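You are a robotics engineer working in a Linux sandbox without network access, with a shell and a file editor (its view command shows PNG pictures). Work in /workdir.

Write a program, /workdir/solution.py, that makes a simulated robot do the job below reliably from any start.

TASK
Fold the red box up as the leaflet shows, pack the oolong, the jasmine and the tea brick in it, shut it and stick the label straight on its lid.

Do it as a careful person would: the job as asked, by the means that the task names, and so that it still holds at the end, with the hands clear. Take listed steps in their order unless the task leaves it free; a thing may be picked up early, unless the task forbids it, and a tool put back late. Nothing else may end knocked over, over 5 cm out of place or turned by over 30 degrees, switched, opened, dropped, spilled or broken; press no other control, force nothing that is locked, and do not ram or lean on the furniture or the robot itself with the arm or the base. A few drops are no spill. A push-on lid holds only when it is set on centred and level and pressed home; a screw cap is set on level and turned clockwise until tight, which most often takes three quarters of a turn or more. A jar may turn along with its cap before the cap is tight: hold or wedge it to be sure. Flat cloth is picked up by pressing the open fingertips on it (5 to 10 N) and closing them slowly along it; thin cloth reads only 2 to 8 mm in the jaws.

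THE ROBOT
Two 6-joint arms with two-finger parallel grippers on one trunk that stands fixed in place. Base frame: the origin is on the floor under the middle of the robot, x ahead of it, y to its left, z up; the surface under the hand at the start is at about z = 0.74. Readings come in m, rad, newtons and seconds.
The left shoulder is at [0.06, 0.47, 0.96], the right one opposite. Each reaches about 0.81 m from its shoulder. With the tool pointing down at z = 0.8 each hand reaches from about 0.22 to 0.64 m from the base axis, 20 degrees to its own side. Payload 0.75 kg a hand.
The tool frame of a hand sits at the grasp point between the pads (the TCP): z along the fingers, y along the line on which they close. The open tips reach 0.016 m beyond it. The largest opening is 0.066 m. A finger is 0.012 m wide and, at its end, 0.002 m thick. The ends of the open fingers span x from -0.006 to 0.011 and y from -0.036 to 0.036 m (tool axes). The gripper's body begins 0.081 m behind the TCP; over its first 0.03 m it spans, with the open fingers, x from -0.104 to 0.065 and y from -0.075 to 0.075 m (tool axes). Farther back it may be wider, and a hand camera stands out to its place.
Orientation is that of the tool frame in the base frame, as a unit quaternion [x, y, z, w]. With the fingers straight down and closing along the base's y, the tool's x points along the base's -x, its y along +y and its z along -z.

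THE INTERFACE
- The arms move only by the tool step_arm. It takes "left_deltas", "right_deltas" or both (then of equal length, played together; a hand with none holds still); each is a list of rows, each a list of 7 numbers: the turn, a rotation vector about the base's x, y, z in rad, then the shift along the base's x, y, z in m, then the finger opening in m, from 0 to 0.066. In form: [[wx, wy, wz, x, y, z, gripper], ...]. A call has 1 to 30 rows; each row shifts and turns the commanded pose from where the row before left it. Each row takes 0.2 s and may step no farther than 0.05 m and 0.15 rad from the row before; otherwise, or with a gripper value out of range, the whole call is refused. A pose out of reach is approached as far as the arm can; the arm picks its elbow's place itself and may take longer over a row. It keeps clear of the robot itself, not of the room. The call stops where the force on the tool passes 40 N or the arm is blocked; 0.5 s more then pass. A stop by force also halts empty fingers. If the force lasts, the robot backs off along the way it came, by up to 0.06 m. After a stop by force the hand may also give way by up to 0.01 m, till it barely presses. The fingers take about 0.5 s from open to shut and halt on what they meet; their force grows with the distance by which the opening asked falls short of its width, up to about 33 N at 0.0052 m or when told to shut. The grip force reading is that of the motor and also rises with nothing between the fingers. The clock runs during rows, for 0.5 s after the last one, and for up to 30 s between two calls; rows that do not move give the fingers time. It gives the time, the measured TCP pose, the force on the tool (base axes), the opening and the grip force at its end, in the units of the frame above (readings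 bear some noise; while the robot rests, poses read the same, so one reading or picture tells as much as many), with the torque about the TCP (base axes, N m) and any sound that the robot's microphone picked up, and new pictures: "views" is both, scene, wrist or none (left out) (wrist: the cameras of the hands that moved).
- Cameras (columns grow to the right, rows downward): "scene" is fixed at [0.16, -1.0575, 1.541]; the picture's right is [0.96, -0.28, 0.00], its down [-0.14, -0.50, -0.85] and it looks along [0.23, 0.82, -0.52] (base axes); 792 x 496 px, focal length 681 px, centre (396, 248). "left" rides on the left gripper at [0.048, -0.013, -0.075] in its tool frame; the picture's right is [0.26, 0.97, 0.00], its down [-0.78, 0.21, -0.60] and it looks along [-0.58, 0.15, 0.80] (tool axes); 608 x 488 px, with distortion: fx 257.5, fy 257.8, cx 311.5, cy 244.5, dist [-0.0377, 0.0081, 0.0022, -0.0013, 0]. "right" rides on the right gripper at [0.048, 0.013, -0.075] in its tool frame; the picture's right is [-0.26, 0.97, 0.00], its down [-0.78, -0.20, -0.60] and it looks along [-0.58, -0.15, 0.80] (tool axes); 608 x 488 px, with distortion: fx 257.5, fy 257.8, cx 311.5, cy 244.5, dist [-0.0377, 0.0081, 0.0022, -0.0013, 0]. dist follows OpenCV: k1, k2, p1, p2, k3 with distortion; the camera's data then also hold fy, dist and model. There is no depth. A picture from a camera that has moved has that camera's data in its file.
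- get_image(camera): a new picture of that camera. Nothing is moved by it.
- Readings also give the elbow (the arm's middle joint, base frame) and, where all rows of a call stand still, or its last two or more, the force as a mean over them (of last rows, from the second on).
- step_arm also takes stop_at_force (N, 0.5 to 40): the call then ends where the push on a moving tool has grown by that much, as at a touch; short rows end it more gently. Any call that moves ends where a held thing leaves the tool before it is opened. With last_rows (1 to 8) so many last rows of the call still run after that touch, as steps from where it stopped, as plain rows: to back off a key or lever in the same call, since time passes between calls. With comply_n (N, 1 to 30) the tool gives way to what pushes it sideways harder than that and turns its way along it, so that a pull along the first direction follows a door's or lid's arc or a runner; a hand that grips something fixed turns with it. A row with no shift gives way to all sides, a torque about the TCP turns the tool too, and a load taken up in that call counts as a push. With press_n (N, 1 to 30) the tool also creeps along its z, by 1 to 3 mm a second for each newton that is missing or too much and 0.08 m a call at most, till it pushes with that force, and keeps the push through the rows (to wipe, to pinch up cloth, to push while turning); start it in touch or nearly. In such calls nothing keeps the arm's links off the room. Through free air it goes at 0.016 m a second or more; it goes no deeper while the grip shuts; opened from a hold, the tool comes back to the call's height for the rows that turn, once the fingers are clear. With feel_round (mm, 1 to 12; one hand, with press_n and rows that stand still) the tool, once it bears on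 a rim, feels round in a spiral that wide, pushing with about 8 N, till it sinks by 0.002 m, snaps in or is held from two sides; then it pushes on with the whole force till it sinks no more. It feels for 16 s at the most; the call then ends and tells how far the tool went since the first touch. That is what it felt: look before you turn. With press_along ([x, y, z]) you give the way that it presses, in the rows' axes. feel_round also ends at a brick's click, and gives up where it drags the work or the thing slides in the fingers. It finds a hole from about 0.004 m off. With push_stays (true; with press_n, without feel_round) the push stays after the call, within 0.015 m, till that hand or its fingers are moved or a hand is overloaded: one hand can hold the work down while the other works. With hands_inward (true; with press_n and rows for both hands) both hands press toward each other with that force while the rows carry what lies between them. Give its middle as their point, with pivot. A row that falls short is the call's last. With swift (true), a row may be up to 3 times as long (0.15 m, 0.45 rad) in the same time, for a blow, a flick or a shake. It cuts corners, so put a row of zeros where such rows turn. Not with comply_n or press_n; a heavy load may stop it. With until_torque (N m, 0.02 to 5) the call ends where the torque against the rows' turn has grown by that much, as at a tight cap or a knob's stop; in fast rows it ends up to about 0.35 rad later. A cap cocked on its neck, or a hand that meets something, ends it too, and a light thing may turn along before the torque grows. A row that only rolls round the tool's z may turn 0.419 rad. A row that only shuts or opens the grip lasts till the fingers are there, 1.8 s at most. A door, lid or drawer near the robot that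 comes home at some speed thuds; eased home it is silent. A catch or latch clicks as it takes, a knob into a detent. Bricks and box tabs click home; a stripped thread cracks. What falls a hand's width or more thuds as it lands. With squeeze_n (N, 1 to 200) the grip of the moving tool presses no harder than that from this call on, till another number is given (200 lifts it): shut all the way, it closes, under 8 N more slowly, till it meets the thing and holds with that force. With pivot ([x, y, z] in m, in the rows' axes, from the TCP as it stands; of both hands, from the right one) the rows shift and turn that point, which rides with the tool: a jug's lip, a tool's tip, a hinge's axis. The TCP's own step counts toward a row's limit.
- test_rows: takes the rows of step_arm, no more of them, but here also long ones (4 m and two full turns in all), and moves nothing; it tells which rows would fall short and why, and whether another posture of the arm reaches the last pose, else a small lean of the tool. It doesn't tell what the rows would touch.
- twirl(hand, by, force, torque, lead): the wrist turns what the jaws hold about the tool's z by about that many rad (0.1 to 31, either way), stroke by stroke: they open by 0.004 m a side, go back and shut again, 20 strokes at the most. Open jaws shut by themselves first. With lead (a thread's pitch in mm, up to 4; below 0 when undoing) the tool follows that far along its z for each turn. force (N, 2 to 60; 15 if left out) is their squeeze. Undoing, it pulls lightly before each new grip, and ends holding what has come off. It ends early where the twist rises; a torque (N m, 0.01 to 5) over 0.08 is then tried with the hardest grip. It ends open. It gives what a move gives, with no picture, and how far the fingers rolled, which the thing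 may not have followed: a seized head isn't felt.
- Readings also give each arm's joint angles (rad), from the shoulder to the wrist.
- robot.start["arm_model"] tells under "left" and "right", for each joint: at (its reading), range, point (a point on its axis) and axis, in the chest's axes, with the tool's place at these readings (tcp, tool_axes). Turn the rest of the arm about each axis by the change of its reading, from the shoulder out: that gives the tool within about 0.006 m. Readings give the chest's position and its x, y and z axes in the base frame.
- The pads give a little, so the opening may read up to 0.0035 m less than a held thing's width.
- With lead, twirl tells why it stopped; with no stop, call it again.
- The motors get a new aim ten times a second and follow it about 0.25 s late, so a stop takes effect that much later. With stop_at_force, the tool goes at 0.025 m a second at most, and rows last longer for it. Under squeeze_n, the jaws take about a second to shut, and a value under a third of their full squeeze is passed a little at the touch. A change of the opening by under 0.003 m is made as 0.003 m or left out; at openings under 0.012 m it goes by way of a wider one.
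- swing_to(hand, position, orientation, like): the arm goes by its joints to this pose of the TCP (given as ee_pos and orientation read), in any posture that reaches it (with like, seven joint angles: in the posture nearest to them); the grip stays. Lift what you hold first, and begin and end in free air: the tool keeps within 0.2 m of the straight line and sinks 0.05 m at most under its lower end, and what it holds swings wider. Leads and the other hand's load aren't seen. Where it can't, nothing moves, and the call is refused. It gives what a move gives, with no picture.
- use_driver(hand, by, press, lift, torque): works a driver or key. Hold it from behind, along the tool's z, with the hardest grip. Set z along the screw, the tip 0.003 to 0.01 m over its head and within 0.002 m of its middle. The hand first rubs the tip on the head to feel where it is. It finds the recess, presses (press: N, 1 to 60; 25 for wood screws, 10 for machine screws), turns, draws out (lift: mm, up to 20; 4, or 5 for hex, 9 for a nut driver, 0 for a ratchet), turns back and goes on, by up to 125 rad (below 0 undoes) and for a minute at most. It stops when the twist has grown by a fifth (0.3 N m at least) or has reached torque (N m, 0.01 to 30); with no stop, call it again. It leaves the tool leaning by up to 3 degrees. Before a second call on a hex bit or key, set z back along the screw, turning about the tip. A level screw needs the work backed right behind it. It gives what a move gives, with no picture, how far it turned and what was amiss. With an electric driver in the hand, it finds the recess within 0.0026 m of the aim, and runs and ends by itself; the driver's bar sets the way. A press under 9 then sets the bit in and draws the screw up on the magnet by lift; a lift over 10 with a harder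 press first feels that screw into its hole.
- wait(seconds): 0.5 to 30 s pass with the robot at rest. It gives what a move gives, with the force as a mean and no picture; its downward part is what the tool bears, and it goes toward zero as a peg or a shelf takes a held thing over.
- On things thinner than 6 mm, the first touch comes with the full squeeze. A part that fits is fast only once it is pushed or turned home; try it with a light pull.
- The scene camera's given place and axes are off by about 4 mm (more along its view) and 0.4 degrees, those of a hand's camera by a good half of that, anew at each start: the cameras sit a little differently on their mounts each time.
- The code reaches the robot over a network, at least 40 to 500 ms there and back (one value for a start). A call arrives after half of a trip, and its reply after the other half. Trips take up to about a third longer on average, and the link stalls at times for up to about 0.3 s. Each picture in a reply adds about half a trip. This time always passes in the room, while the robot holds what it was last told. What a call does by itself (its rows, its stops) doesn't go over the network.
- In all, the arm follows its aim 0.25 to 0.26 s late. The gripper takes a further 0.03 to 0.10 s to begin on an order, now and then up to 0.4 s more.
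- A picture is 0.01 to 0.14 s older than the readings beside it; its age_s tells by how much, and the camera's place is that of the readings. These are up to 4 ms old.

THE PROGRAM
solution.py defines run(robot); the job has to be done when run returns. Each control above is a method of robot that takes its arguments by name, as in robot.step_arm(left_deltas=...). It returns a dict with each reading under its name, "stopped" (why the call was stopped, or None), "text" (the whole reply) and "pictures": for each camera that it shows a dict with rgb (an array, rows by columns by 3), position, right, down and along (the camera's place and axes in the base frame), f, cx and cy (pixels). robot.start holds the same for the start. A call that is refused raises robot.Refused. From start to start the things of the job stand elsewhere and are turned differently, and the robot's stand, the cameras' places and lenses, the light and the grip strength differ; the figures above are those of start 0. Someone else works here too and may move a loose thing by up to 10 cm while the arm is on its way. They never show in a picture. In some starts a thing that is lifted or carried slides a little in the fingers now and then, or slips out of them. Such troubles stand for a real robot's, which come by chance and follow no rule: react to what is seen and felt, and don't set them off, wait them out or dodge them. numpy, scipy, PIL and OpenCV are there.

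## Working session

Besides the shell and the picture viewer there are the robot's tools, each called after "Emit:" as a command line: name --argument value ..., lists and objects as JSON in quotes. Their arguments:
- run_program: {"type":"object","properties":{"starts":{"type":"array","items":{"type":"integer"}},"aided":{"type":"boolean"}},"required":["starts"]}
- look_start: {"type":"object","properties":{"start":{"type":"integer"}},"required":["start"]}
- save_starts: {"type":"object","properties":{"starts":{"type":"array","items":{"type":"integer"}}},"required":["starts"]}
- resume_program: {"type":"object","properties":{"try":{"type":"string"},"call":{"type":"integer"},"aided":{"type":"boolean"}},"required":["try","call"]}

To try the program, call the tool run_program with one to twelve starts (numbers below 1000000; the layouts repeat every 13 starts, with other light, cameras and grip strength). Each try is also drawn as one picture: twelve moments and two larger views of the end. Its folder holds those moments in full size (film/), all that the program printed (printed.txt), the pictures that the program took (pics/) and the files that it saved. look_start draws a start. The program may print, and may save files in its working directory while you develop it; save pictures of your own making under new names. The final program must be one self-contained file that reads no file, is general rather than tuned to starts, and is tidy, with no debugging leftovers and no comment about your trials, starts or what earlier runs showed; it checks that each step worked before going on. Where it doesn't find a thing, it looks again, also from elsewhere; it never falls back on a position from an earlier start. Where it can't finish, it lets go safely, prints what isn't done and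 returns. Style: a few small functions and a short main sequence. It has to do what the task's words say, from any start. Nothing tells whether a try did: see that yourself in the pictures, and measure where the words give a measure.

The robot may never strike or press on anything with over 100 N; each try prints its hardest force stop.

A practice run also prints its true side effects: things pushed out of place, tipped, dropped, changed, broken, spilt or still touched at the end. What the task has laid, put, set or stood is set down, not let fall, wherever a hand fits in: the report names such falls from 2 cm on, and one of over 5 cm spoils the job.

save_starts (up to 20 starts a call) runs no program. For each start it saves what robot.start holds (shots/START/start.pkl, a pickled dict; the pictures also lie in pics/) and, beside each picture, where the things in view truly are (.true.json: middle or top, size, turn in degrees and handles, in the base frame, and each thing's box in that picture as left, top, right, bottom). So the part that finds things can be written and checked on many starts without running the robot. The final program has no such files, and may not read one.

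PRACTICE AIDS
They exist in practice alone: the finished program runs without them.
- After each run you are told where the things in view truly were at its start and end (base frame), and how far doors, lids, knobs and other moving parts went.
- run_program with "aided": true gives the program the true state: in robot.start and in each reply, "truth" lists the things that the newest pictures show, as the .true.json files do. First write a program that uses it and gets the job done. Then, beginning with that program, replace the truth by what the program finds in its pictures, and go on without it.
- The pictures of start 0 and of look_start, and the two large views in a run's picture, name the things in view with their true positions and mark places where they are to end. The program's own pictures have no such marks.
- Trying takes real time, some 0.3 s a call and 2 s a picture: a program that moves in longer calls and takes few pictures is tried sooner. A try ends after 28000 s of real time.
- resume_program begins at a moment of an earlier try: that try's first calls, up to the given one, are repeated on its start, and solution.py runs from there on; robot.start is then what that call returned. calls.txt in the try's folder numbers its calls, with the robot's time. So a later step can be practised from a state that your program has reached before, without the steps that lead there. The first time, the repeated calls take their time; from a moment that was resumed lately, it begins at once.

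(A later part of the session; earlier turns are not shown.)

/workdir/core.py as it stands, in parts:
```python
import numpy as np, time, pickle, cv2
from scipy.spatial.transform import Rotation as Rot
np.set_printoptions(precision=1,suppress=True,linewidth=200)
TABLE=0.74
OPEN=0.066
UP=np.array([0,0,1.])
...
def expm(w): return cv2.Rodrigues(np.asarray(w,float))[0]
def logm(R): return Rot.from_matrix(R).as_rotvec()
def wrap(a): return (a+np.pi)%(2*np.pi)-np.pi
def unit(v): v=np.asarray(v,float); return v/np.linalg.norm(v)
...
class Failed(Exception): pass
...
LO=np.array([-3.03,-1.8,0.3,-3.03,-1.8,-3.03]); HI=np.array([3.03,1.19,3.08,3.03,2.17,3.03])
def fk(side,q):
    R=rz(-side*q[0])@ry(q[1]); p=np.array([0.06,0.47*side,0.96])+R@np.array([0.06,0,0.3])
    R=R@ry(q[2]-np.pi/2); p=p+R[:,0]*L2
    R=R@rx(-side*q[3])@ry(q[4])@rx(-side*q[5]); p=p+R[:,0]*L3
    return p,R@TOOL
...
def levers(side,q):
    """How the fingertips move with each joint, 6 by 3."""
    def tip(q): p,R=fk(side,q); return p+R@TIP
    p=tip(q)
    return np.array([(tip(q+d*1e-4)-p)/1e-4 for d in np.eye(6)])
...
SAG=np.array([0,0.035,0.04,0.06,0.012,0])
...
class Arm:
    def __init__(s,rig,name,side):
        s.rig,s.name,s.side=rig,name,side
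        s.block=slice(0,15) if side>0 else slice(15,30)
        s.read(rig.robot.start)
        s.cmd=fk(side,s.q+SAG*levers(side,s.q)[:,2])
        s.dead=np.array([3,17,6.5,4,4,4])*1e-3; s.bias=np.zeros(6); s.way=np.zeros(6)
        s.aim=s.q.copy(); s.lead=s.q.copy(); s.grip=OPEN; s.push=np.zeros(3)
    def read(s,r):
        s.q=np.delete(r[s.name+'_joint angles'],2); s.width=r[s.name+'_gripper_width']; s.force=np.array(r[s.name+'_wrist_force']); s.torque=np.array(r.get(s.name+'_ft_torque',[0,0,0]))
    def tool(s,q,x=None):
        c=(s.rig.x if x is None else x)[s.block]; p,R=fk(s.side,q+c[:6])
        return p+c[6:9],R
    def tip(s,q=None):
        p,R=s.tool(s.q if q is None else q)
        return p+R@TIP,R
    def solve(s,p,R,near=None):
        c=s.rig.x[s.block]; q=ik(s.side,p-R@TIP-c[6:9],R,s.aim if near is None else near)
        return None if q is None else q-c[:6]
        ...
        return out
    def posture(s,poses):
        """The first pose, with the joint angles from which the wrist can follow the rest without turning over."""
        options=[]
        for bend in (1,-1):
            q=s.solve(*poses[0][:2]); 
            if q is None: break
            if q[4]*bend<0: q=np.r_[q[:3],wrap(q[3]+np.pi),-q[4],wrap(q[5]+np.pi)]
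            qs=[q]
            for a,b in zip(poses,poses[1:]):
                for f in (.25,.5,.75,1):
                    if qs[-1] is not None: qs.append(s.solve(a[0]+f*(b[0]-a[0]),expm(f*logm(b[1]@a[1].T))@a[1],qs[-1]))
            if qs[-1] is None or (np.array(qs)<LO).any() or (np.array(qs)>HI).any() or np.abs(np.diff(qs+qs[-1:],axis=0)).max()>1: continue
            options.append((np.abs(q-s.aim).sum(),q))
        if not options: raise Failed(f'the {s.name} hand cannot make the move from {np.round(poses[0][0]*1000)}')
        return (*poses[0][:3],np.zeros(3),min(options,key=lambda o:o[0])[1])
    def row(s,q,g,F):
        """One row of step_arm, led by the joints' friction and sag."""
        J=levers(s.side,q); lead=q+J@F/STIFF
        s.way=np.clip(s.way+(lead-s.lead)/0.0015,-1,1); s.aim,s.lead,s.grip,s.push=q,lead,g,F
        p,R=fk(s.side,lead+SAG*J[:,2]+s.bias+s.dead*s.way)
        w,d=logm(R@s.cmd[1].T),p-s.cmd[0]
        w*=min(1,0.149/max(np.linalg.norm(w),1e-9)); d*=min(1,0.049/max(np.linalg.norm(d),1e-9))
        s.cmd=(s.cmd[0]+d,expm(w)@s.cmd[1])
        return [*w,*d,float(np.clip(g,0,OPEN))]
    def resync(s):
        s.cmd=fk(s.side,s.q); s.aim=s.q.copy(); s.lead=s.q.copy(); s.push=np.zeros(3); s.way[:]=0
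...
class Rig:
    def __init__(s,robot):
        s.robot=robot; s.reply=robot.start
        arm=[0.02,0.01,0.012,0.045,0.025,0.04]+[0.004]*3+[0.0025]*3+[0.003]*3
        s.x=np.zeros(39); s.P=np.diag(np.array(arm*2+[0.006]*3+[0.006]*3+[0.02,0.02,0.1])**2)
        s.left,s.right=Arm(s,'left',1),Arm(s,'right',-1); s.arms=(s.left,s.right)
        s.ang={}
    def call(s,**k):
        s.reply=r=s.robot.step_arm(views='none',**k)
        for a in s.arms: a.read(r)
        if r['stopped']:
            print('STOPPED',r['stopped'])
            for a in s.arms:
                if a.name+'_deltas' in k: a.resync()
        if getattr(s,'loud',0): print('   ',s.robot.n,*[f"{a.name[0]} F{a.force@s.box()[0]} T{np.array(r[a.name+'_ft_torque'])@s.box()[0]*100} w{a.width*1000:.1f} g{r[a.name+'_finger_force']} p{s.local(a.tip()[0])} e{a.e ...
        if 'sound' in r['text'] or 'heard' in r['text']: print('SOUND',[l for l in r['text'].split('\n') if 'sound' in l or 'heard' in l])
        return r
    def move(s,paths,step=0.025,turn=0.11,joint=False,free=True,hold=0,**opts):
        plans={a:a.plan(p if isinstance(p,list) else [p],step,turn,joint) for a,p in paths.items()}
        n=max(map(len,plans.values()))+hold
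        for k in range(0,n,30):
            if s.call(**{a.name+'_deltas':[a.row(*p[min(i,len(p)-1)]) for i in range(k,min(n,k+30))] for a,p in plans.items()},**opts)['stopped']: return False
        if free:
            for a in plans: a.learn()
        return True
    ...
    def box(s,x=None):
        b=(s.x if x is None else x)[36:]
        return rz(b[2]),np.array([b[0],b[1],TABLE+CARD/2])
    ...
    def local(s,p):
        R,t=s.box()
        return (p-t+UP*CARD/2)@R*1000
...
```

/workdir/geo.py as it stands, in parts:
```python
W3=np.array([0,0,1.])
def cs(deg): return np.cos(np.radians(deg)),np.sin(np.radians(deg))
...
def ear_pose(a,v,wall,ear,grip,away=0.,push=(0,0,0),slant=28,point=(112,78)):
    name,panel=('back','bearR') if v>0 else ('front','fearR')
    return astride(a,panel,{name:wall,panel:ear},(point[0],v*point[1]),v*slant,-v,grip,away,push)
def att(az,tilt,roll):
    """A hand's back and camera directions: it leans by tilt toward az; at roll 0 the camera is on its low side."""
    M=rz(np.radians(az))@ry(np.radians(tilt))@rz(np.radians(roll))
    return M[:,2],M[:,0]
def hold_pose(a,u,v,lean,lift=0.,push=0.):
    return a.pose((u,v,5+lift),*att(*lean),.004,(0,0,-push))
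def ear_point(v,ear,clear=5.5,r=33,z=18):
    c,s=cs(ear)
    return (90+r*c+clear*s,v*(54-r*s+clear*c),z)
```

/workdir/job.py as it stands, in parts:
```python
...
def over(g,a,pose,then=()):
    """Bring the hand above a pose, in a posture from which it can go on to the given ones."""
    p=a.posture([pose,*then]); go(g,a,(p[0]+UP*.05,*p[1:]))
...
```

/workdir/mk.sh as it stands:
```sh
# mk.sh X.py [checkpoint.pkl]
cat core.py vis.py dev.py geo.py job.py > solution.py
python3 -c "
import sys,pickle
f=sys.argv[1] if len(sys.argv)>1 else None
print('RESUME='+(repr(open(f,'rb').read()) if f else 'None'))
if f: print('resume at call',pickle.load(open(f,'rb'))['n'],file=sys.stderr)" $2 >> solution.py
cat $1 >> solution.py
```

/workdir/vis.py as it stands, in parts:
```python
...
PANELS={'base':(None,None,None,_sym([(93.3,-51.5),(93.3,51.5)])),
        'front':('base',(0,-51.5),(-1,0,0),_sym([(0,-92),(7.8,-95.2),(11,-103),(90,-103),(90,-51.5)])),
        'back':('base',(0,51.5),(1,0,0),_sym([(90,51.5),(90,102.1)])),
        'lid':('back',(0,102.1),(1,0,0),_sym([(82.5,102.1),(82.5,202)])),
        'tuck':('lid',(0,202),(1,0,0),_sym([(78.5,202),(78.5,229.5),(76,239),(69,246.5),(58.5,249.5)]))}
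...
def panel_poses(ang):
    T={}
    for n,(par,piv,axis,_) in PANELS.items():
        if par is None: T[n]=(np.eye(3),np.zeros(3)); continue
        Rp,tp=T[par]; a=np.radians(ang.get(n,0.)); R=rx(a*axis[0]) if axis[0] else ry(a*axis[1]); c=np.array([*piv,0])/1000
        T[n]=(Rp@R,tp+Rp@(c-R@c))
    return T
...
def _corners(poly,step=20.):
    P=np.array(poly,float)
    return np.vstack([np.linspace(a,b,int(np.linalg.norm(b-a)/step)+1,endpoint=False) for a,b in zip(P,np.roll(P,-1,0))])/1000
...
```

```bash
cd /workdir && cat > room.py <<'EOF'
# ---------------------------------------------------------------- keeping clear
def grid(lo,hi,step):
    return np.stack(np.meshgrid(*[np.linspace(a,b,int((b-a)/step)+2 if b>a else 1) for a,b in zip(lo,hi)],indexing='ij'),-1).reshape(-1,len(lo))
def _sheet(poly):
    P=np.array(poly,np.float32); inner=[p for p in grid(P.min(0),P.max(0),16) if cv2.pointPolygonTest(P,tuple(map(float,p)),True)>4]
    return np.vstack([_corners(poly,8.),np.reshape(inner,(-1,2))/1000])
SHEETS={n:_sheet(p[3]) for n,p in PANELS.items()}
CUBE=grid((-1,-1,-1),(1,1,1),3)
def hand_parts(side,width):
    """Middles and half sizes of the blocks that enclose a hand, in its tool axes; the fingers come last."""
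    h=width*500
    B=[(-22,22,-75,75,-105,-81),(-28,28,-32,32,-215,-105),(-104,-22,-22,22,-135,-84),(22,65,-13*side-14,-13*side+14,-98,-70)]
    for x0,x1,t,z0,z1 in ((-20,20,34,-81,-55),(-16,17,26,-55,-30),(-12,15,17,-30,-9),(-7,12,10,-9,6),(-3,10,4,6,16)):
        B+=[(x0,x1,h,h+t,z0,z1),(x0,x1,-h-t,-h,z0,z1)]
    B=np.reshape(B,(-1,3,2))/1000
    return B.mean(2),np.ptp(B,axis=2)/2
def hand_points(a,q,width):
    p,R=a.tool(q); mid,half=hand_parts(a.side,width)
    return p+np.vstack([m+grid(-h,h,.022) for m,h in zip(mid,half)])@R.T
def box_points(g,ang,skip=()):
    Rb,tb=g.box()
    P=[SHEETS[n]@R[:,:2].T+t for n,(R,t) in panel_poses(ang).items() if n not in skip and (R[2,2]<.999 or t[2]>.002)]
    return np.vstack([np.zeros((0,3)),*P])@Rb.T+tb
def gaps(a,q,width,points):
    """How far each block of the hand stays from the points, the table and the robot's own platform."""
    p,R=a.tool(q); mid,half=hand_parts(a.side,width)
    L=(points-p)@R; L=L[(np.abs(L+[.02,0,.1])<[.15,.14,.18]).all(1)]
    C=p+(mid[:,None]+half[:,None]*CUBE)@R.T
    d=np.minimum(C[...,2]-TABLE,np.maximum(C[...,0]-.17,C[...,2]-.84)).min(1)
    if len(L): d=np.minimum(d,np.linalg.norm(np.maximum(np.abs(L[:,None]-mid)-half,0),axis=2).min(0))
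    return np.minimum(d,.06)
def obstacles(g,a):
    b=g.other(a)
    return np.vstack([box_points(g,g.ang),hand_points(b,b.q,b.width),*g.fixed.values()])
def flipped(q): return np.r_[q[:3],wrap(q[3]+np.pi),-q[4],wrap(q[5]+np.pi)]
def turns_over(qa,qb): return qa[4]*qb[4]<0 or (min(abs(qa[4]),abs(qb[4]))<.25 and abs(qa[3]-qb[3])>.5)
def route(g,a,goal,width):
    """The shortest chain of joint moves to goal, by way of raised poses, that keeps clear of everything."""
    points=obstacles(g,a); width=max(width,a.grip)
    def gap(q): return gaps(a,q,width,points).min()-a.load
    nodes=[a.aim,goal]
    for q in (a.aim,goal):
        p,R=a.tip(q); home=unit([.06-p[0],.47*a.side-p[1],0])
        nodes+=[a.solve(p+d,R,q) for d in (UP*.05,UP*.12,-R[:,2]*.07,UP*.08+home*.08,UP*.16+home*.12)]
    nodes+=[np.array([q0,-.1,1.5,0,q4,0]) for q0 in (.4,.8) for q4 in (1.2,.5,-.5)]
    nodes+=[np.r_[.6,-.1,1.4,q[3:]] for q in (a.aim,goal)]
    nodes=[q for q in nodes if q is not None]; room=[gap(q) for q in nodes]
    def free(i,j):
        qa,qb=nodes[i],nodes[j]; n=int(np.abs(qb-qa)@[30,30,20,10,12,6])+2
        want=.04 if turns_over(qa,qb) else .022
        return all(gap(qa+(qb-qa)*k/n)>min(want,room[i]+.002*k,room[j]+.002*(n-k))-.004 for k in range(1,n))
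    N=np.array(nodes); cost=np.abs(N[:,None]-N)@[3,3,2,1,1,.5]+.3
    cost[:,[k>1 and d<.022 for k,d in enumerate(room)]]=np.inf; known=set()
    while True:
        length,before=dijkstra(np.where(np.isfinite(cost),cost,0),indices=0,return_predecessors=True)
        if np.isinf(length[1]): raise Failed(f'the {a.name} hand finds no free way')
        chain=[1]
        while chain[0]: chain.insert(0,before[chain[0]])
        for step in zip(chain,chain[1:]):
            if step not in known and not free(*step): cost[step]=np.inf; break
            known.add(step)
        else: return [nodes[k] for k in chain[1:]]
def travel(g,a,pose,then=()):
    """Through free air to a pose, in a posture from which the hand can go on to the poses in then."""
    goal=a.posture([pose,*then]); width=a.grip if pose[2] is None else pose[2]; way=[]
    def run():
        if way and not g.move({a:[(*a.tip(q),width,np.zeros(3),q) for q in way]},step=.045,turn=.14,joint=True): raise Failed(f'the {a.name} hand met something on its way')
        way.clear()
    for q in route(g,a,goal,width):
        if turns_over(way[-1] if way else a.aim,q): run(); a.swing(q)
        else: way.append(q)
    if not way and abs(a.grip-width)>.002: way.append(goal)
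    run()
EOF
python3 - <<'EOF'
s=open('/workdir/core.py').read()
s=s.replace("from scipy.spatial.transform import Rotation as Rot\n","from scipy.spatial.transform import Rotation as Rot\nfrom scipy.sparse.csgraph import dijkstra\n")
old=s[s.index("    def posture(s,poses):"):s.index("    def row(s,q,g,F):")]
new='''    def follow(s,q,poses):
        """The joint angles along the poses from q on, or None where the wrist cannot follow them."""
        qs=[q]
        for a,b in zip(poses,poses[1:]):
            w=logm(b[1]@a[1].T); n=int(np.linalg.norm(w)/.12)+1
            for f in np.arange(1,n+1)/n:
                qs.append(s.solve(a[0]+f*(b[0]-a[0]),expm(f*w)@a[1],qs[-1]))
                if qs[-1] is None or np.abs(qs[-1]-qs[-2]).max()>1: return None
        qs=np.array(qs)
        return qs if (qs>LO).all() and (qs<HI).all() else None
    def postures(s,poses):
        q=s.solve(*poses[0][:2])
        return [] if q is None else [qs for qs in (s.follow(q,poses),s.follow(flipped(q),poses)) if qs is not None]
    def posture(s,poses):
        """Joint angles for the first pose from which the wrist can follow the rest without turning over."""
        options=s.postures(poses)
        if not options: raise Failed(f'the {s.name} hand cannot make the move from {np.round(poses[0][0]*1000)}')
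        return min(options,key=lambda qs:np.abs(qs[0]-s.aim).sum()+3*(qs[0,4]<0)+20*max(0,np.abs(qs[:,[3,5]]).max()-2.75))[0]
    def swing(s,q):
        """By the joints to q, which also gives the arm a known command again."""
        J=levers(s.side,q); s.way=np.sign(q-s.q); p,R=fk(s.side,q+SAG*J[:,2]+s.bias+s.dead*s.way)
        r=s.rig.robot.swing_to(hand=s.name,position=p.tolist(),orientation=Rot.from_matrix(R).as_quat().tolist(),like=np.insert(q,2,0).tolist())
        s.read(r); s.cmd,s.aim,s.lead,s.push=(p,R),q.copy(),q.copy(),np.zeros(3)
        if r['stopped']: s.resync(); raise Failed(f'the {s.name} hand met something on its way')
        if getattr(s.rig,'loud',0): print('    swing',np.degrees(q),np.degrees(s.q))
'''
s=s.replace(old,new)
s=s.replace("s.grip=OPEN; s.push=np.zeros(3)\n    def read","s.grip=OPEN; s.push=np.zeros(3); s.load=0.\n    def read")
s=s.replace("        s.ang={}\n","        s.ang={}; s.fixed={}\n    def other(s,a): return s.left if a is s.right else s.right\n")
s=s.replace("""                if a.name+'_deltas' in k: a.resync()
""","""                if a.name+'_deltas' in k: a.resync()
        for a in s.arms:
            if abs(a.q[3]-a.aim[3])>2.4: print('FLIPPED',a.name); a.aim,a.lead=flipped(a.aim),flipped(a.lead)
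""")
open('/workdir/core.py','w').write(s)
EOF
sed -i 's/cat core.py vis.py dev.py/cat core.py vis.py room.py dev.py/' mk.sh
cat > chk.py <<'EOF'
for _f in ('core','vis','room','dev','geo','job'): exec(open(f'/workdir/{_f}.py').read())
PART=['rail','motor','d405','cam']+[f'f{k}{s}' for k in (4,3,2,1,0) for s in '+-']
class Fake:
    start={s+k:v for s in('left','right') for k,v in(('_joint angles',[.9,.2,0,1.3,0,1.6,.9]),('_gripper_width',.066),('_wrist_force',[0,0,0]))}
def rig(cx=.38,cy=0,yaw=-90):
    g=Rig(Fake); g.x[36:]=[cx,cy,np.radians(yaw)]; return g
def joints(qs):
    d=np.degrees(qs)
    return min(d[:,2].min()-42,np.abs(d[:,4]).min()-12,(np.degrees(HI)-d)[:,[1,2,4]].min()*1.5,(d-np.degrees(LO))[:,4].min()*1.5,170-np.abs(d[:,[3,5]]).max())
def assess(g,a,way,extra=None,show=False,fing=8,floor=0):
    """way: list of (pose,ang,skip). Returns the worst margin (mm or deg)."""
    opts=a.postures([w[0] for w in way])
    if not opts:
        if show: print('NO WAY',[None if (q:=a.solve(*w[0][:2])) is None else np.degrees(q).round().astype(int).tolist() for w in way])
        return -60-10*sum(a.solve(*w[0][:2]) is None for w in way)
    qs=max(opts,key=joints); m=joints(qs); q=qs[0]; soft=[m]
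    for pose,ang,skip in way:
        q=min(qs,key=lambda k:np.linalg.norm(a.tip(k)[0]-pose[0])+np.abs(a.tip(k)[1]-pose[1]).sum()*.1) if show else a.solve(*pose[:2],q)
        w=pose[2] or 0; E=np.zeros((0,3)) if extra is None else extra
        d=gaps(a,q,w,np.vstack([box_points(g,ang,skip),E]))*1000; d[4:]+=fing; d[-4:]+=fing
        if skip: d[:4]=np.minimum(d[:4],gaps(a,q,w,box_points(g,ang))[:4]*1000)
        p,R=a.tool(q); mid,half=hand_parts(a.side,w); low=((p+(mid[:4,None]+half[:4,None]*CUBE)@R.T)[...,2].min()-TABLE)*1000
        soft+=[d.min(),low-floor]
        if show: print(' ',{k:round(v) for k,v in ang.items() if k in show},np.degrees(q).round().astype(int),'low %d'%low,*[f'{PART[k]}:{d[k]:.0f}' for k in np.argsort(d)[:3] if d[k]<30])
    if show: print('  joints',round(m))
    soft=np.array(soft); return -3*np.log(np.exp(-soft/3).sum())
def optimise(fun,x0,sd,n=250,seed=0):
    r=np.random.default_rng(seed); x=np.array(x0,float); b=fun(x); sd=np.array(sd,float)
    for k in range(n):
        y=x+sd*r.normal(size=len(x))*(1-.85*k/n)*(r.random(len(x))<.45); c=fun(y)
        if c>b: x,b=y,c
    return round(b,1),x.round()
EOF
cat > t.py <<'EOF'
exec(open('chk.py').read())
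W=(0,20,40,62,90,120,146)
def way(g,a,v,x):
    name,ear=('back','bearR') if v>0 else ('front','fearR')
    base={} if v>0 else {'back':82}
    return [(ear_pose(a,v,w,e,0,slant=x[0],point=(x[1],x[2])),{**base,name:w,ear:e},(ear,)) for w,e in zip(W,x[3:10])]
for v in (1,-1):
  for cx,cy in ((.35,-.02),(.40,-.02)):
    g=rig(cx,cy); a=g.right
    def f(x):
        if not(105<=x[1]<=115 and 72<=x[2]<=84 and x[9]>=-30 and x[3]<=72 and x[6]<=30): return -200
        return assess(g,a,way(g,a,v,x))-.02*np.abs(np.diff(x[3:10],2)).sum()
    t=time.time(); b,x=max((optimise(f,[40,110,76,65,50,35,12,0,-18,-30],[6,2,2]+[8]*7,250,s) for s in range(2)),key=lambda r:r[0]); print(v,cx,cy,b,x,round(time.time()-t))
    assess(g,a,way(g,a,v,x),show=('back','front'))
EOF
python3 t.py
```

```text
1 0.35 -0.02 4.0 [ 27. 111.  79.  42.  37.  33.  23.   2. -16. -29.] 3
  {'back': 0} [  23   56   74 -125  -75  163] low 9 rail:10 f2-:21 f3-:26
  {'back': 20} [  25   46   92 -118  -58  139] low 29 rail:29
  {'back': 40} [  27   39  106 -102  -44  109] low 36
  {'back': 62} [ 27  38 115 -78 -45  64] low 34
  {'back': 90} [ 24  42 114 -78 -55  26] low 13 cam:13
  {'back': 120} [ 26  39 116 -80 -51  -5] low 15 cam:16 rail:29
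  {'back': 146} [ 31  35 122 -69 -40 -38] low 24 rail:24
  joints 7
1 0.4 -0.02 -60.1 [ 27. 109.  74.  64.  50.  35.  21.   7.  -5. -17.] 1
NO WAY [[28, 65, 44, 34, 87, 14], [26, 49, 78, 45, 57, -17], [25, 43, 95, 70, 45, -61], [23, 44, 103, -88, -48, 73], [23, 45, 107, -77, -53, 31], [24, 45, 111, 110, 53, 172], [26, 43, 115, 119, 49, 138]]
-1 0.35 -0.02 -16.4 [ 11. 115.  81.  68.  59.  38.  20.   4. -10. -28.] 4
  {'back': 82, 'front': 0} [  59   21  128 -166   -6   47] low 80 d405:-12
  {'back': 82, 'front': 20} [  45   24  124 -117  -29   -2] low 74 d405:26
  {'back': 82, 'front': 40} [ 32  33 125 -92 -52 -21] low 32
  {'back': 82, 'front': 62} [ 27  43 126 -80 -69 -16] low -3 cam:-4 rail:14
  {'back': 82, 'front': 90} [ 26  48 128 -69 -78   4] low -13 cam:-13 motor:30
  {'back': 82, 'front': 120} [ 28  46 131 -60 -74  33] low -1 cam:-1 rail:1 motor:23
  {'back': 82, 'front': 146} [ 32  36 133 -57 -54  68] low 11 rail:11 f2-:30
  joints -6
-1 0.4 -0.02 -4.0 [ 24. 111.  73.  51.  44.  36.  27.   9. -10. -28.] 4
  {'back': 82, 'front': 0} [  52   28  134   -4  -27 -115] low 31 d405:-3 f2+:28 f0+:29
  {'back': 82, 'front': 20} [ 41  28 129 -60 -27 -56] low 42
  {'back': 82, 'front': 40} [ 33  32 122 -86 -40 -22] low 35
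  {'back': 82, 'front': 62} [ 27  39 116 -93 -54   1] low 16 cam:17
  {'back': 82, 'front': 90} [ 24  44 116 -84 -62  22] low 1 cam:2
  {'back': 82, 'front': 120} [ 25  42 118 -79 -59  54] low 11 cam:12 rail:13 f2-:23
  {'back': 82, 'front': 146} [ 27  38 115 -90 -50  97] low 16 rail:17 d405:22 f2-:28
  joints 12
```

```bash
cd /workdir && cat >> geo.py <<'EOF'
def mix(a,b,f): return np.add(a,np.subtract(b,a)*np.clip(f,0,1))
def front_poses(a,angles,P):
    out=[]
    for t in angles:
        c,s=cs(t); r=np.interp(t,(20,60),(44,38))
        out.append(a.pose((P[0],-51.5-r*c-5*s,1.3+r*s-5*c),*att(*mix(P[1:4],P[4:7],(t-20)/126)),0.,(0,s,c)))
    return out
def ear_poses(a,v,angles,P):
    out=[]
    for t in angles:
        c,s=cs(t)
        out.append(a.pose(ear_point(v,t,z=P[0]),*att(*mix(P[1:4],P[4:7],t/146)),0.,(-s,-v*c,0)))
    return out
EOF
cat > t.py <<'EOF'
exec(open('chk.py').read())
import sys
from multiprocessing import Pool
UPR={'back':82,'front':82,'innerR':22,'innerL':22}
# everything for the right hand as worker; holder = left
def hq(g,H):
    o=g.left.postures([hold_pose(g.left,*H[:2],H[2:5])]); return max(o,key=joints)[0] if o else None
def holder_score(g,H,show=False):
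    sts=[{**UPR,'front':f} for f in (35,90,146)]+[{**UPR,**{k:e for k in('bearL','fearL')}} for e in (82,)]+[{**UPR,'outerL':90,'topL':90,'innerL':90,'back':90,'front':90}]
    return assess(g,g.left,[(hold_pose(g.left,*H[:2],H[2:5]),s,()) for s in sts],show=show and ('front',),fing=8,floor=25)
G=[rig(.35,.025),rig(.35,-.025),rig(.41,.07),rig(.41,-.07)]
def f(H):
    if not(25<=H[0]<=65 and 0<=H[1]<=30): return -200
    g=G[0]; q=hq(g,H)
    if q is None: return -100
    inner=g.local(hand_points(g.left,q,.004))[:,0].max()
    return min(holder_score(g,H) for g in G)-.1*max(inner+20,0)
def run(x0): return optimise(f,x0,[8,5,25,8,30],200)
if __name__=='__main__':
    for b,H in Pool(2).map(run,[[45,15,az,25,roll] for az in (-60,10) for roll in (0,90,180,-90)]):
        q=hq(G[0],H); print(b,H,q is not None and (np.degrees(q).round(),G[0].local(hand_points(G[0].left,q,.004))[:,0].max().round()))
EOF
time python3 t.py
```

```text
3.9 [ 65.   4. -27.  20.  85.] (array([  51.,   33.,  107.,   12.,   21., -107.]), np.float64(-22.0))
3.3 [ 63.  13. -60.  15. 118.] (array([ 55.,  36.,  99., -12.,  31., -84.]), np.float64(1.0))
3.6 [ 48.   2. -66.  17. 156.] (array([  58.,   37.,   99.,  -18.,   32., -107.]), np.float64(15.0))
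3.3 [ 64.   2. -73.  21. -65.] (array([ 58.,  35., 104., -30.,  28., 131.]), np.float64(-9.0))
-4.8 [ 65.  21.   0.  21. -50.] (array([ 44.,  37.,  99.,  29.,  32., -19.]), np.float64(-21.0))
4.0 [64.  0. -2. 35. 74.] (array([  42.,   34.,  113., -105.,  -25.,   -7.]), np.float64(-55.0))
1.9 [ 64.   1. -13.  29. 159.] (array([ 46.,  33., 113.,  58.,  17., 116.]), np.float64(-56.0))
-4.8 [ 65.   6.   9.  25. -90.] (array([ 43.,  37., 101.,  39.,  34.,   2.]), np.float64(-34.0))
real	0m16.538s
user	0m31.064s
sys	0m0.192s
```

```bash
cd /workdir && cat > t2.py <<'EOF'
exec(open('t.py').read().split("if __name__")[0])
for H in ([64,0,-2,35,74],[55,8,-35,12,100],[60,8,-60,18,118]):
  for g in G[:3]:
    print(H,g.x[36:38]); holder_score(g,H,True)
EOF
python3 t2.py
```

```text
[64, 0, -2, 35, 74] [0.3 0. ]
  {'front': 35} [  42   34  113 -105  -25   -7] low 40 f0-:17 cam:20 f0+:21
  {'front': 90} [  42   34  113 -105  -25   -7] low 40 f0-:17 cam:20 f0+:21
  {'front': 146} [  42   34  113 -105  -25   -7] low 40 f2-:8 f2+:8 f3-:9
  {'front': 82} [  42   34  113 -105  -25   -7] low 40 f3-:8 f2-:8 f3+:11
  {'front': 90} [  42   34  113 -105  -25   -7] low 40 f3+:8 f3-:8 f2-:8
  joints 13
[64, 0, -2, 35, 74] [ 0.3 -0. ]
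  {'front': 35} [  48   38  104 -114  -24    7] low 40 f0-:17 cam:20 f0+:21
  {'front': 90} [  48   38  104 -114  -24    7] low 40 f0-:17 cam:20 f0+:21
  {'front': 146} [  48   38  104 -114  -24    7] low 40 f2-:8 f2+:8 f3-:9
  {'front': 82} [  48   38  104 -114  -24    7] low 40 f3-:8 f2-:8 f3+:11
  {'front': 90} [  48   38  104 -114  -24    7] low 40 f3+:8 f3-:8 f2-:8
  joints 12
[64, 0, -2, 35, 74] [0.4 0.1]
  {'front': 35} [  32   37  107 -115  -32   -6] low 40 f0-:17 cam:20 f0+:21
  {'front': 90} [  32   37  107 -115  -32   -6] low 40 f0-:17 cam:20 f0+:21
  {'front': 146} [  32   37  107 -115  -32   -6] low 40 f2-:8 f2+:8 f3-:9
  {'front': 82} [  32   37  107 -115  -32   -6] low 40 f3-:8 f2-:8 f3+:11
  {'front': 90} [  32   37  107 -115  -32   -6] low 40 f3+:8 f3-:8 f2-:8
  joints 20
[55, 8, -35, 12, 100] [0.3 0. ]
  {'front': 35} [  53   37   97    1   34 -103] low 83 cam:12 f0-:20 f0+:21
  {'front': 90} [  53   37   97    1   34 -103] low 83 cam:12 f0-:20 f0+:21
  {'front': 146} [  53   37   97    1   34 -103] low 83 f2-:8 f2+:9 cam:12
  {'front': 82} [  53   37   97    1   34 -103] low 83 cam:12 f3-:15 f0-:20
  {'front': 90} [  53   37   97    1   34 -103] low 83 cam:0 f3-:8 rail:10
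  joints 22
[55, 8, -35, 12, 100] [ 0.3 -0. ]
  {'front': 35} [ 56  43  85   0  40 -98] low 83 cam:12 f0-:20 f0+:21
  {'front': 90} [ 56  43  85   0  40 -98] low 83 cam:12 f0-:20 f0+:21
  {'front': 146} [ 56  43  85   0  40 -98] low 83 f2-:8 f2+:9 cam:12
  {'front': 82} [ 56  43  85   0  40 -98] low 83 cam:12 f3-:15 f0-:20
  {'front': 90} [ 56  43  85   0  40 -98] low 83 cam:0 f3-:8 rail:10
  joints 28
[55, 8, -35, 12, 100] [0.4 0.1]
  {'front': 35} [  43   38   95    4   36 -115] low 83 cam:12 f0-:20 f0+:21
  {'front': 90} [  43   38   95    4   36 -115] low 83 cam:12 f0-:20 f0+:21
  {'front': 146} [  43   38   95    4   36 -115] low 83 f2-:8 f2+:9 cam:12
  {'front': 82} [  43   38   95    4   36 -115] low 83 cam:12 f3-:15 f0-:20
  {'front': 90} [  43   38   95    4   36 -115] low 83 cam:0 f3-:8 rail:10
  joints 24
[60, 8, -60, 18, 118] [0.3 0. ]
  {'front': 35} [ 56  35 102 -17  27 -78] low 73 f0-:18 f0+:21 f1-:26
  {'front': 90} [ 56  35 102 -17  27 -78] low 73 f4-:16 f0-:18 f0+:21
  {'front': 146} [ 56  35 102 -17  27 -78] low 73 f2-:8 f2+:8 f0-:18
  {'front': 82} [ 56  35 102 -17  27 -78] low 73 f3-:10 f4-:16 f2-:18
  {'front': 90} [ 56  35 102 -17  27 -78] low 73 f3-:8 f2-:9 f4-:15
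  joints 15
[60, 8, -60, 18, 118] [ 0.3 -0. ]
  {'front': 35} [ 60  41  90 -16  34 -77] low 73 f0-:18 f0+:21 f1-:26
  {'front': 90} [ 60  41  90 -16  34 -77] low 73 f4-:16 f0-:18 f0+:21
  {'front': 146} [ 60  41  90 -16  34 -77] low 73 f2-:8 f2+:8 f0-:18
  {'front': 82} [ 60  41  90 -16  34 -77] low 73 f3-:10 f4-:16 f2-:18
  {'front': 90} [ 60  41  90 -16  34 -77] low 73 f3-:8 f2-:9 f4-:15
  joints 22
[60, 8, -60, 18, 118] [0.4 0.1]
  {'front': 35} [ 46  36 101 -11  26 -93] low 73 f0-:18 f0+:21 f1-:26
  {'front': 90} [ 46  36 101 -11  26 -93] low 73 f4-:16 f0-:18 f0+:21
  {'front': 146} [ 46  36 101 -11  26 -93] low 73 f2-:8 f2+:8 f0-:18
  {'front': 82} [ 46  36 101 -11  26 -93] low 73 f3-:10 f4-:16 f2-:18
  {'front': 90} [ 46  36 101 -11  26 -93] low 73 f3-:8 f2-:9 f4-:15
  joints 14
```

```bash
cd /workdir && cat > t.py <<'EOF'
exec(open('chk.py').read())
from multiprocessing import Pool
G=[rig(.35,-.025),rig(.41,-.07)]
def way(g,v,x,W,other,w0):
    name,ear=('back','bearR') if v>0 else ('front','fearR'); a=g.right
    P=[(ear_pose(a,v,w,e,0,slant=x[0],point=(x[1],x[2])),{**other,name:w,ear:e},(ear,)) for w,e in zip(W,x[3:])]
    return [(ear_pose(a,v,W[0],x[3],w0,slant=x[0],point=(x[1],x[2])),{**other,name:W[0]-20*(W[0]>0),ear:22},(ear,name))]+P
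CASES={'back high':(1,(56,90,120,146),{'front':35},[40,110,76,12,0,-18,-30],.05),'front high':(-1,(56,90,120,146),{'back':82},[40,110,76,12,0,-18,-30],.05),
       'back low':(1,(0,30,64),{'front':35},[18,112,78,44,40,36],.044),'front low':(-1,(0,30,64),{},[18,112,78,44,40,36],.044),'front low2':(-1,(0,30,64),{'back':82},[10,112,78,44,40,36],.044)}
def run(k):
    v,W,other,x0,w0=CASES[k]
    def f(x):
        if not(105<=x[1]<=115 and 72<=x[2]<=84 and x[-1]>=-30 and x[3]<=50 and x[3]>=(10 if W[0] else 40)): return -200
        return min(assess(g,g.right,way(g,v,x,W,other,w0)) for g in G)-.02*np.abs(np.diff(x[3:],2)).sum()
    return k,max((optimise(f,x0,[6,2,2]+[8]*len(W),200,s) for s in range(2)),key=lambda r:r[0])
if __name__=='__main__':
  for k,(b,x) in Pool(2).map(run,CASES):
    v,W,other,x0,w0=CASES[k]; print(k,b,x)
    for g in G: assess(g,g.right,way(g,v,x,W,other,w0),show=('back' if v>0 else 'front',))
EOF
time python3 t.py
```

```text
back high 21.5 [ 34. 114.  83.  32.   7. -19. -27.]
  {'back': 36} [ 29  34 112 -99 -37  95] low 58
  {'back': 56} [ 29  34 112 -99 -37  95] low 58
  {'back': 90} [ 26  36 119 -76 -46  30] low 29 f2-:30 f2+:30 cam:30
  {'back': 120} [ 27  35 117 -85 -43   0] low 34
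  {'back': 146} [ 34  32 127 -53 -36 -49] low 28 rail:28
  joints 24
  {'back': 36} [  19   38  102 -110  -44  101] low 58
  {'back': 56} [  19   38  102 -110  -44  101] low 58
  {'back': 90} [ 16  40 109 -91 -50  39] low 29 f2-:30 f2+:30 cam:30
  {'back': 120} [ 18  38 108 -99 -48   7] low 34
  {'back': 146} [ 22  34 120 -72 -38 -39] low 28 rail:28
  joints 26
front high 12.9 [ 27. 114.  84.  27.   9.  -9. -26.]
  {'front': 36} [ 34  30 132 -77 -46 -16] low 34 f2+:29
  {'front': 56} [ 34  30 132 -77 -46 -16] low 34
  {'front': 90} [ 28  37 128 -80 -59  17] low 18 cam:18
  {'front': 120} [ 27  37 127 -78 -58  51] low 25 cam:25 rail:26
  {'front': 146} [ 29  35 122 -90 -51  94] low 22 d405:14 rail:22
  joints 34
  {'front': 36} [ 21  32 125 -93 -50  -9] low 34 f2+:29
  {'front': 56} [ 21  32 125 -93 -50  -9] low 34
  {'front': 90} [ 16  39 119 -94 -62  24] low 18 cam:18
  {'front': 120} [ 16  40 118 -93 -61  59] low 25 cam:25 rail:26
  {'front': 146} [  18   38  113 -103  -56  100] low 22 d405:14 rail:22
  joints 38
back low 17.5 [ 15. 115.  84.  50.  41.  37.]
  {'back': 0} [ 25  47  86  52  58 -13] low 38 f0-:18 f2-:19 f1-:21
  {'back': 0} [ 25  47  86  52  58 -13] low 38
  {'back': 30} [ 28  36 111  88  37 -69] low 42
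  {'back': 64} [  33   35  128  145   47 -145] low 29 cam:29
  joints 23
  {'back': 0} [ 18  53  73  47  67 -11] low 38 f0-:18 f2-:19 f1-:21
  {'back': 0} [ 18  53  73  47  67 -11] low 38
  {'back': 30} [ 18  40 101  75  43 -62] low 42
  {'back': 64} [  21   37  121  127   46 -137] low 29 cam:29
  joints 23
front low -2.9 [ -3. 115.  76.  46.  56.  63.]
  {'front': 0} [ 40  28 133 -75 -36 -60] low 36 d405:2 f0+:17 f2+:18
  {'front': 0} [ 40  28 133 -75 -36 -60] low 36 d405:2
  {'front': 30} [  34   35  110 -122  -58    0] low 44
  {'front': 64} [  30   58   79 -126  -95   24] low 0 cam:1
  joints 13
NO WAY [[27, 30, 128, 87, 40, 127], [27, 30, 128, 87, 40, 127], [25, 39, 103, -130, -65, 0], [23, 63, 67, 49, 103, -154]]
front low2 -3.6 [ -4. 113.  78.  50.  56.  62.]
  {'front': 0} [ 42  27 131 -83 -32 -50] low 43 d405:2 f0+:18 f2+:20
  {'front': 0} [ 42  27 131 -83 -32 -50] low 43 d405:2
  {'front': 30} [  34   36  110 -122  -59   -1] low 42
  {'front': 64} [  30   58   80 -125  -95   23] low 0 cam:-1 rail:0 motor:6
  joints 13
  {'front': 0} [  29   28  126 -100  -37  -44] low 43 f0+:18 f2+:20 f1+:22
  {'front': 0} [  29   28  126 -100  -37  -44] low 43
  {'front': 30} [  25   39  102 -129  -66    0] low 42
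  {'front': 64} [  22   63   68 -130 -103   25] low 0 cam:-1 rail:0 motor:6
  joints 0
real	0m12.698s
user	0m22.040s
sys	0m0.055s
```

```bash
cd /workdir && python3 - <<'EOF'
s=open('geo.py').read()
s=s[:s.index('def front_poses')]+s[s.index('def ear_poses'):]
s+='''def side_pose(a,outer,top,inner,slant,r,grip,away=0.,shift=0.):
    ang={'outerR':outer,'topR':top,'innerR':inner}; R,t=panel_poses(ang)['innerR']; c,s=cs(slant); back=R@[c,-s,0]
    return a.pose(R@[151+r,-12,shift]+t*1000+W3*1.3+back*away,back,R@[s,c,0],grip)
def pinch_pose(a,u,z,tilt,width,v=-14,slant=14,push=(0,0,0)):
    """The inner fingertip at u and z, the outer one width further out, the hand leaning outward by tilt."""
    c,s=cs(tilt); cl,sl=cs(slant)
    return a.pose((u+c*width/2,v,z-s*width/2),(s*cl,-sl,c*cl),(s*sl,cl,c*sl),width/1000,push)
'''
open('geo.py','w').write(s)
EOF
cat > t.py <<'EOF'
exec(open('chk.py').read())
from multiprocessing import Pool
G=[rig(.37,-.035),rig(.41,-.07),rig(.37,.035),rig(.41,.07)]
UPR={'back':82,'front':82,'innerR':22,'innerL':22}
def held(g,pose):
    o=g.left.postures([pose]); return hand_points(g.left,max(o,key=joints)[0],pose[2])
def holder_score(g,H,show=False):
    return assess(g,g.left,[(hold_pose(g.left,*H[:2],H[2:5]),UPR,())],show=show and ('front',),fing=8,floor=35)
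def fh(H):
    if not(45<=H[0]<=62 and -10<=H[1]<=20): return -200
    g=G[0]; p=hold_pose(g.left,*H[:2],H[2:5])
    if not g.left.postures([p]): return -100
    return min(holder_score(g,H) for g in G[:2])-.15*max(g.local(held(g,p))[:,0].max()+45,0)
def runh(x0): return optimise(fh,x0,[8,5,25,8,30],250)
if __name__=='__main__':
    for b,H in Pool(2).map(runh,[[55,5,az,25,roll] for az in (-60,10) for roll in (0,90,180,-90)]):
        p=hold_pose(G[0].left,*H[:2],H[2:5]); print(b,H,G[0].local(held(G[0],p))[:,0].max().round()); holder_score(G[0],H,True)
EOF
time python3 t.py
```

```text
8.6 [ 61.  -2. -66.  21.  20.] 12.0
  {'front': 82} [ 60  43  87 -22  35  32] low 61 f3-:17 f4-:17 f0-:18
  joints 23
13.0 [ 61.  -6. -28.  15. 115.] -9.0
  {'front': 82} [  55   42   86    3   36 -124] low 78 f0-:19 cam:20 f0+:21
  joints 24
12.1 [ 62.  -1. -58.  18. 178.] -4.0
  {'front': 82} [  58   42   88  -14   35 -141] low 66 f0-:19 f0+:19 f3+:21
  joints 23
11.9 [ 61.   6. -70.  18. -72.] -5.0
  {'front': 82} [ 59  44  83 -18  40 123] low 73 d405:18 f0+:19 f4+:19
  joints 28
-0.0 [ 61.  16.  -3.  31. -52.] -45.0
  {'front': 82} [ 46  43  91  44  29 -25] low 51 d405:0 motor:10 rail:10
  joints 17
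14.2 [62. -4. -3. 22. 60.] -27.0
  {'front': 82} [  51   42   89   24   33 -115] low 64 f0-:18 rail:18 cam:20
  joints 21
12.5 [ 61.  -8.  -7.  26. 145.] -45.0
  {'front': 82} [ 50  40  95  32  26 155] low 50 f0-:17 cam:18 f0+:19
  joints 14
-0.0 [ 61.  17.  -3.  32. -51.] -46.0
  {'front': 82} [ 46  43  91  47  29 -29] low 50 d405:0 rail:10 motor:10
  joints 17
real	0m3.052s
user	0m5.475s
sys	0m0.090s
```

```bash
cd /workdir && cat > t2.py <<'EOF'
exec(open('t.py').read().split("if __name__")[0])
HP=[held(g,hold_pose(g.left,60,-6,(-7,25,145))) if k<2 else held(g,pinch_pose(g.left,80,28,0,.012)) for k,g in enumerate(G)]
A=(-12,0,30,60,90,120,146)
def earway(g,v,P):
    n='bearR' if v>0 else 'fearR'; other={} if v>0 else {'bearR':82}
    ps=ear_poses(g.right,v,A,P)
    return [(p,{**UPR,**other,n:t},(n,)) for p,t in zip(ps,A)]
def rune(k):
    v,x0=k
    def f(P):
        if not 14<=P[0]<=30: return -200
        return min(assess(g,g.right,earway(g,v,P),h,floor=25) for g,h in zip(G,HP))-.01*np.abs(P[1:4]-P[4:7]).sum()
    return k,optimise(f,x0,[3,20,8,25,20,8,25],220)
if __name__=='__main__':
    R=Pool(2).map(rune,[(v,[22,-20,35,r,-20,30,r]) for v in (1,-1) for r in (0,90,150,-90)])
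    for (v,_),(b,P) in R: print(v,b,P)
    for v in (1,-1):
        b,P=max((r[1] for r in R if r[0][0]==v),key=lambda r:r[0]); assess(G[0],G[0].right,earway(G[0],v,P),HP[0],show=('bearR','fearR'))
EOF
time python3 t2.py
```

```text
1 4.5 [ 20. -21.  44. -30. -16.  45.  -9.]
1 9.7 [ 27.  -1.  35. 135.  -8.  46.  84.]
1 8.7 [ 18.  -5.  37. 124.  -8.  40.  81.]
1 8.0 [ 29.  -5.  41. -87. -14.  47. -97.]
-1 16.5 [ 29.   7.  42. -11.  11.  35.  85.]
-1 17.5 [30. 15. 33. 39. 10. 40. 75.]
-1 14.9 [ 30. -10.   8. 185. -14.  12. 196.]
-1 14.9 [  29.  -69.    6. -104.  -18.   11. -161.]
  {'bearR': -12} [ 27  35 104  57  37 117] low 56 f3-:17 f4-:21 f2-:23
  {'bearR': 0} [ 27  34 106  58  37 116] low 56 f3-:23 f2-:26 f4-:26
  {'bearR': 30} [ 28  33 111  67  35 119] low 58 cam:30
  {'bearR': 60} [ 30  32 115  76  33 123] low 51 cam:27
  {'bearR': 90} [ 32  32 116  84  32 129] low 46 cam:22
  {'bearR': 120} [ 34  34 114  90  32 136] low 43 cam:17 rail:24
  {'bearR': 146} [ 34  35 112  94  32 144] low 39 cam:15 rail:18 motor:23
  joints 20
  {'bearR': 82, 'fearR': -12} [  37   25  123 -118  -35   20] low 66
  {'bearR': 82, 'fearR': 0} [  36   25  122 -119  -36   20] low 66
  {'bearR': 82, 'fearR': 30} [  34   27  120 -119  -37   12] low 65
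  {'bearR': 82, 'fearR': 60} [  33   29  117 -118  -38    5] low 65
  {'bearR': 82, 'fearR': 90} [  34   31  114 -116  -39   -2] low 61 f2-:26
  {'bearR': 82, 'fearR': 120} [  36   32  113 -113  -38  -10] low 57 cam:24 f2+:26 f2-:26
  {'bearR': 82, 'fearR': 146} [  38   32  114 -108  -37  -18] low 54 f2+:20 f2-:23 cam:24
  joints 23
real	0m38.938s
user	1m16.660s
sys	0m0.082s
```

```bash
cd /workdir && python3 - <<'EOF'
s=open('geo.py').read()
s=s[:s.index('def side_pose')]
s+='''SIDE=[-20,16,1]
def side_pose(a,u,z,tilt,width,tip=0,grip=None,push=(0,0,0)):
    """Across the side wall, leaning outward by tilt; u and z place the outer (tip 1) or inner (-1) fingertip."""
    c,s=cs(tilt); cl,sl=cs(SIDE[1]); d=-tip*width/2
    return a.pose((u+c*d,SIDE[0],z-s*d),(s*cl,-sl,c*cl),np.multiply((s*sl,cl,c*sl),SIDE[2]),width/1000 if grip is None else grip,push)
def side_grip(a,outer,top,inner,width=0,r=28):
    R,t=panel_poses({'outerR':outer,'topR':top,'innerR':inner})['innerR']; u,_,z=R[:,0]*(151+r)+t*1000
    return side_pose(a,u,z+1.3,90-outer-top-inner,width)
CATCH=((206,6,44),(193,6,40),(186,14,34),(175,22,26),(161,28,14))
RAISE=((0,0,75),(30,4,50),(60,8,30),(90,8,17))
ROLL=((150,78,33,45),(115,80,33,45),(84,80,33,45),(68,72,25,45),(59,57,15,45),(56,44,6,42),(58,33,0,38),(66,26,0,30),(76,24,0,20))
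'''
open('geo.py','w').write(s)
EOF
cat > t2.py <<'EOF'
exec(open('t.py').read().split("if __name__")[0])
HP=[held(g,hold_pose(g.left,60,-6,(-7,25,145))) if k<2 else held(g,side_pose(g.left,90,26,8,10)) for k,g in enumerate(G)]
U={**UPR,'bearR':82,'fearR':82}; SK=('innerR','topR','outerR')
def way1(g): return [(side_pose(g.right,u,z,15,w,1),U,SK) for u,z,w in CATCH]+[(side_grip(g.right,*k),{**U,'outerR':k[0],'topR':k[1],'innerR':k[2]},SK) for k in RAISE]
def way2(g): return [(side_pose(g.right,*k,-1),{**U,'outerR':90,'topR':t,'innerR':t},SK+('bearR','fearR')) for k,t in zip(ROLL,(0,0,16,32,45,55,65,72,80))]
for cam in (1,-1):
  for sl in (0,10,18,26):
    SIDE[1:]=sl,cam
    print(cam,sl,[round(assess(g,g.right,way1(g),h,floor=25)) for g,h in zip(G,HP)],[round(assess(g,g.right,way2(g),h,floor=25)) for g,h in zip(G,HP)])
SIDE[1:]=16,1
for w in (way1,way2): assess(G[2],G[2].right,w(G[2]),HP[2],show=('outerR','innerR'))
EOF
time python3 t2.py
```

```text
1 0 [1, -60, -7, -70] [-60, -60, -60, -60]
1 10 [2, -60, 0, -70] [-60, -60, -60, -60]
1 18 [-9, -60, -3, -70] [-60, -60, -60, -60]
1 26 [-2, -6, -2, -5] [-60, -60, -5, -60]
-1 0 [-1, -1, -10, -70] [-4, -4, -4, -4]
-1 10 [2, 5, -1, -70] [-1, -1, -1, -1]
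-1 18 [-8, -6, -3, -70] [-6, -1, -7, -2]
-1 26 [-2, -7, -2, -8] [-60, -10, -6, -60]
  {'innerR': 22} [  50   26  121  -14   12 -115] low 70 f0+:19 f1+:26 f2+:29
  {'innerR': 22} [  51   27  119  -15   13 -114] low 69 f0+:19 f1+:26 f2+:29
  {'innerR': 22} [  51   26  118  -14   14 -114] low 76 f0+:27
  {'innerR': 22} [  52   26  117  -13   16 -114] low 83
  {'innerR': 22} [  53   26  115  -13   18 -114] low 88
  {'innerR': 75, 'outerR': 0} [  52   26  116  -13   17 -114] low 86
  {'innerR': 50, 'outerR': 30} [  56   26  106  -17   35 -110] low 122
  {'innerR': 30, 'outerR': 60} [  61   34   87  -21   60 -109] low 142
  {'innerR': 17, 'outerR': 90} [  66   52   55  -25   90 -114] low 130 rail:0
  joints 0
NO WAY [[45, 18, 128, 94, 10, 139], [49, 21, 122, 77, 8, 159], [52, 24, 116, -124, -7, 3], [55, 27, 108, 1, 16, -122], [59, 31, 99, -12, 29, -110], [61, 36, 91, -17, 41, -107], [62, 40, 85, -19, 49, -106], [62, 40, 86, -19, 48, -106], [62, 40, 88, -19, 47, -106]]
real	0m1.094s
user	0m1.164s
sys	0m0.079s
```

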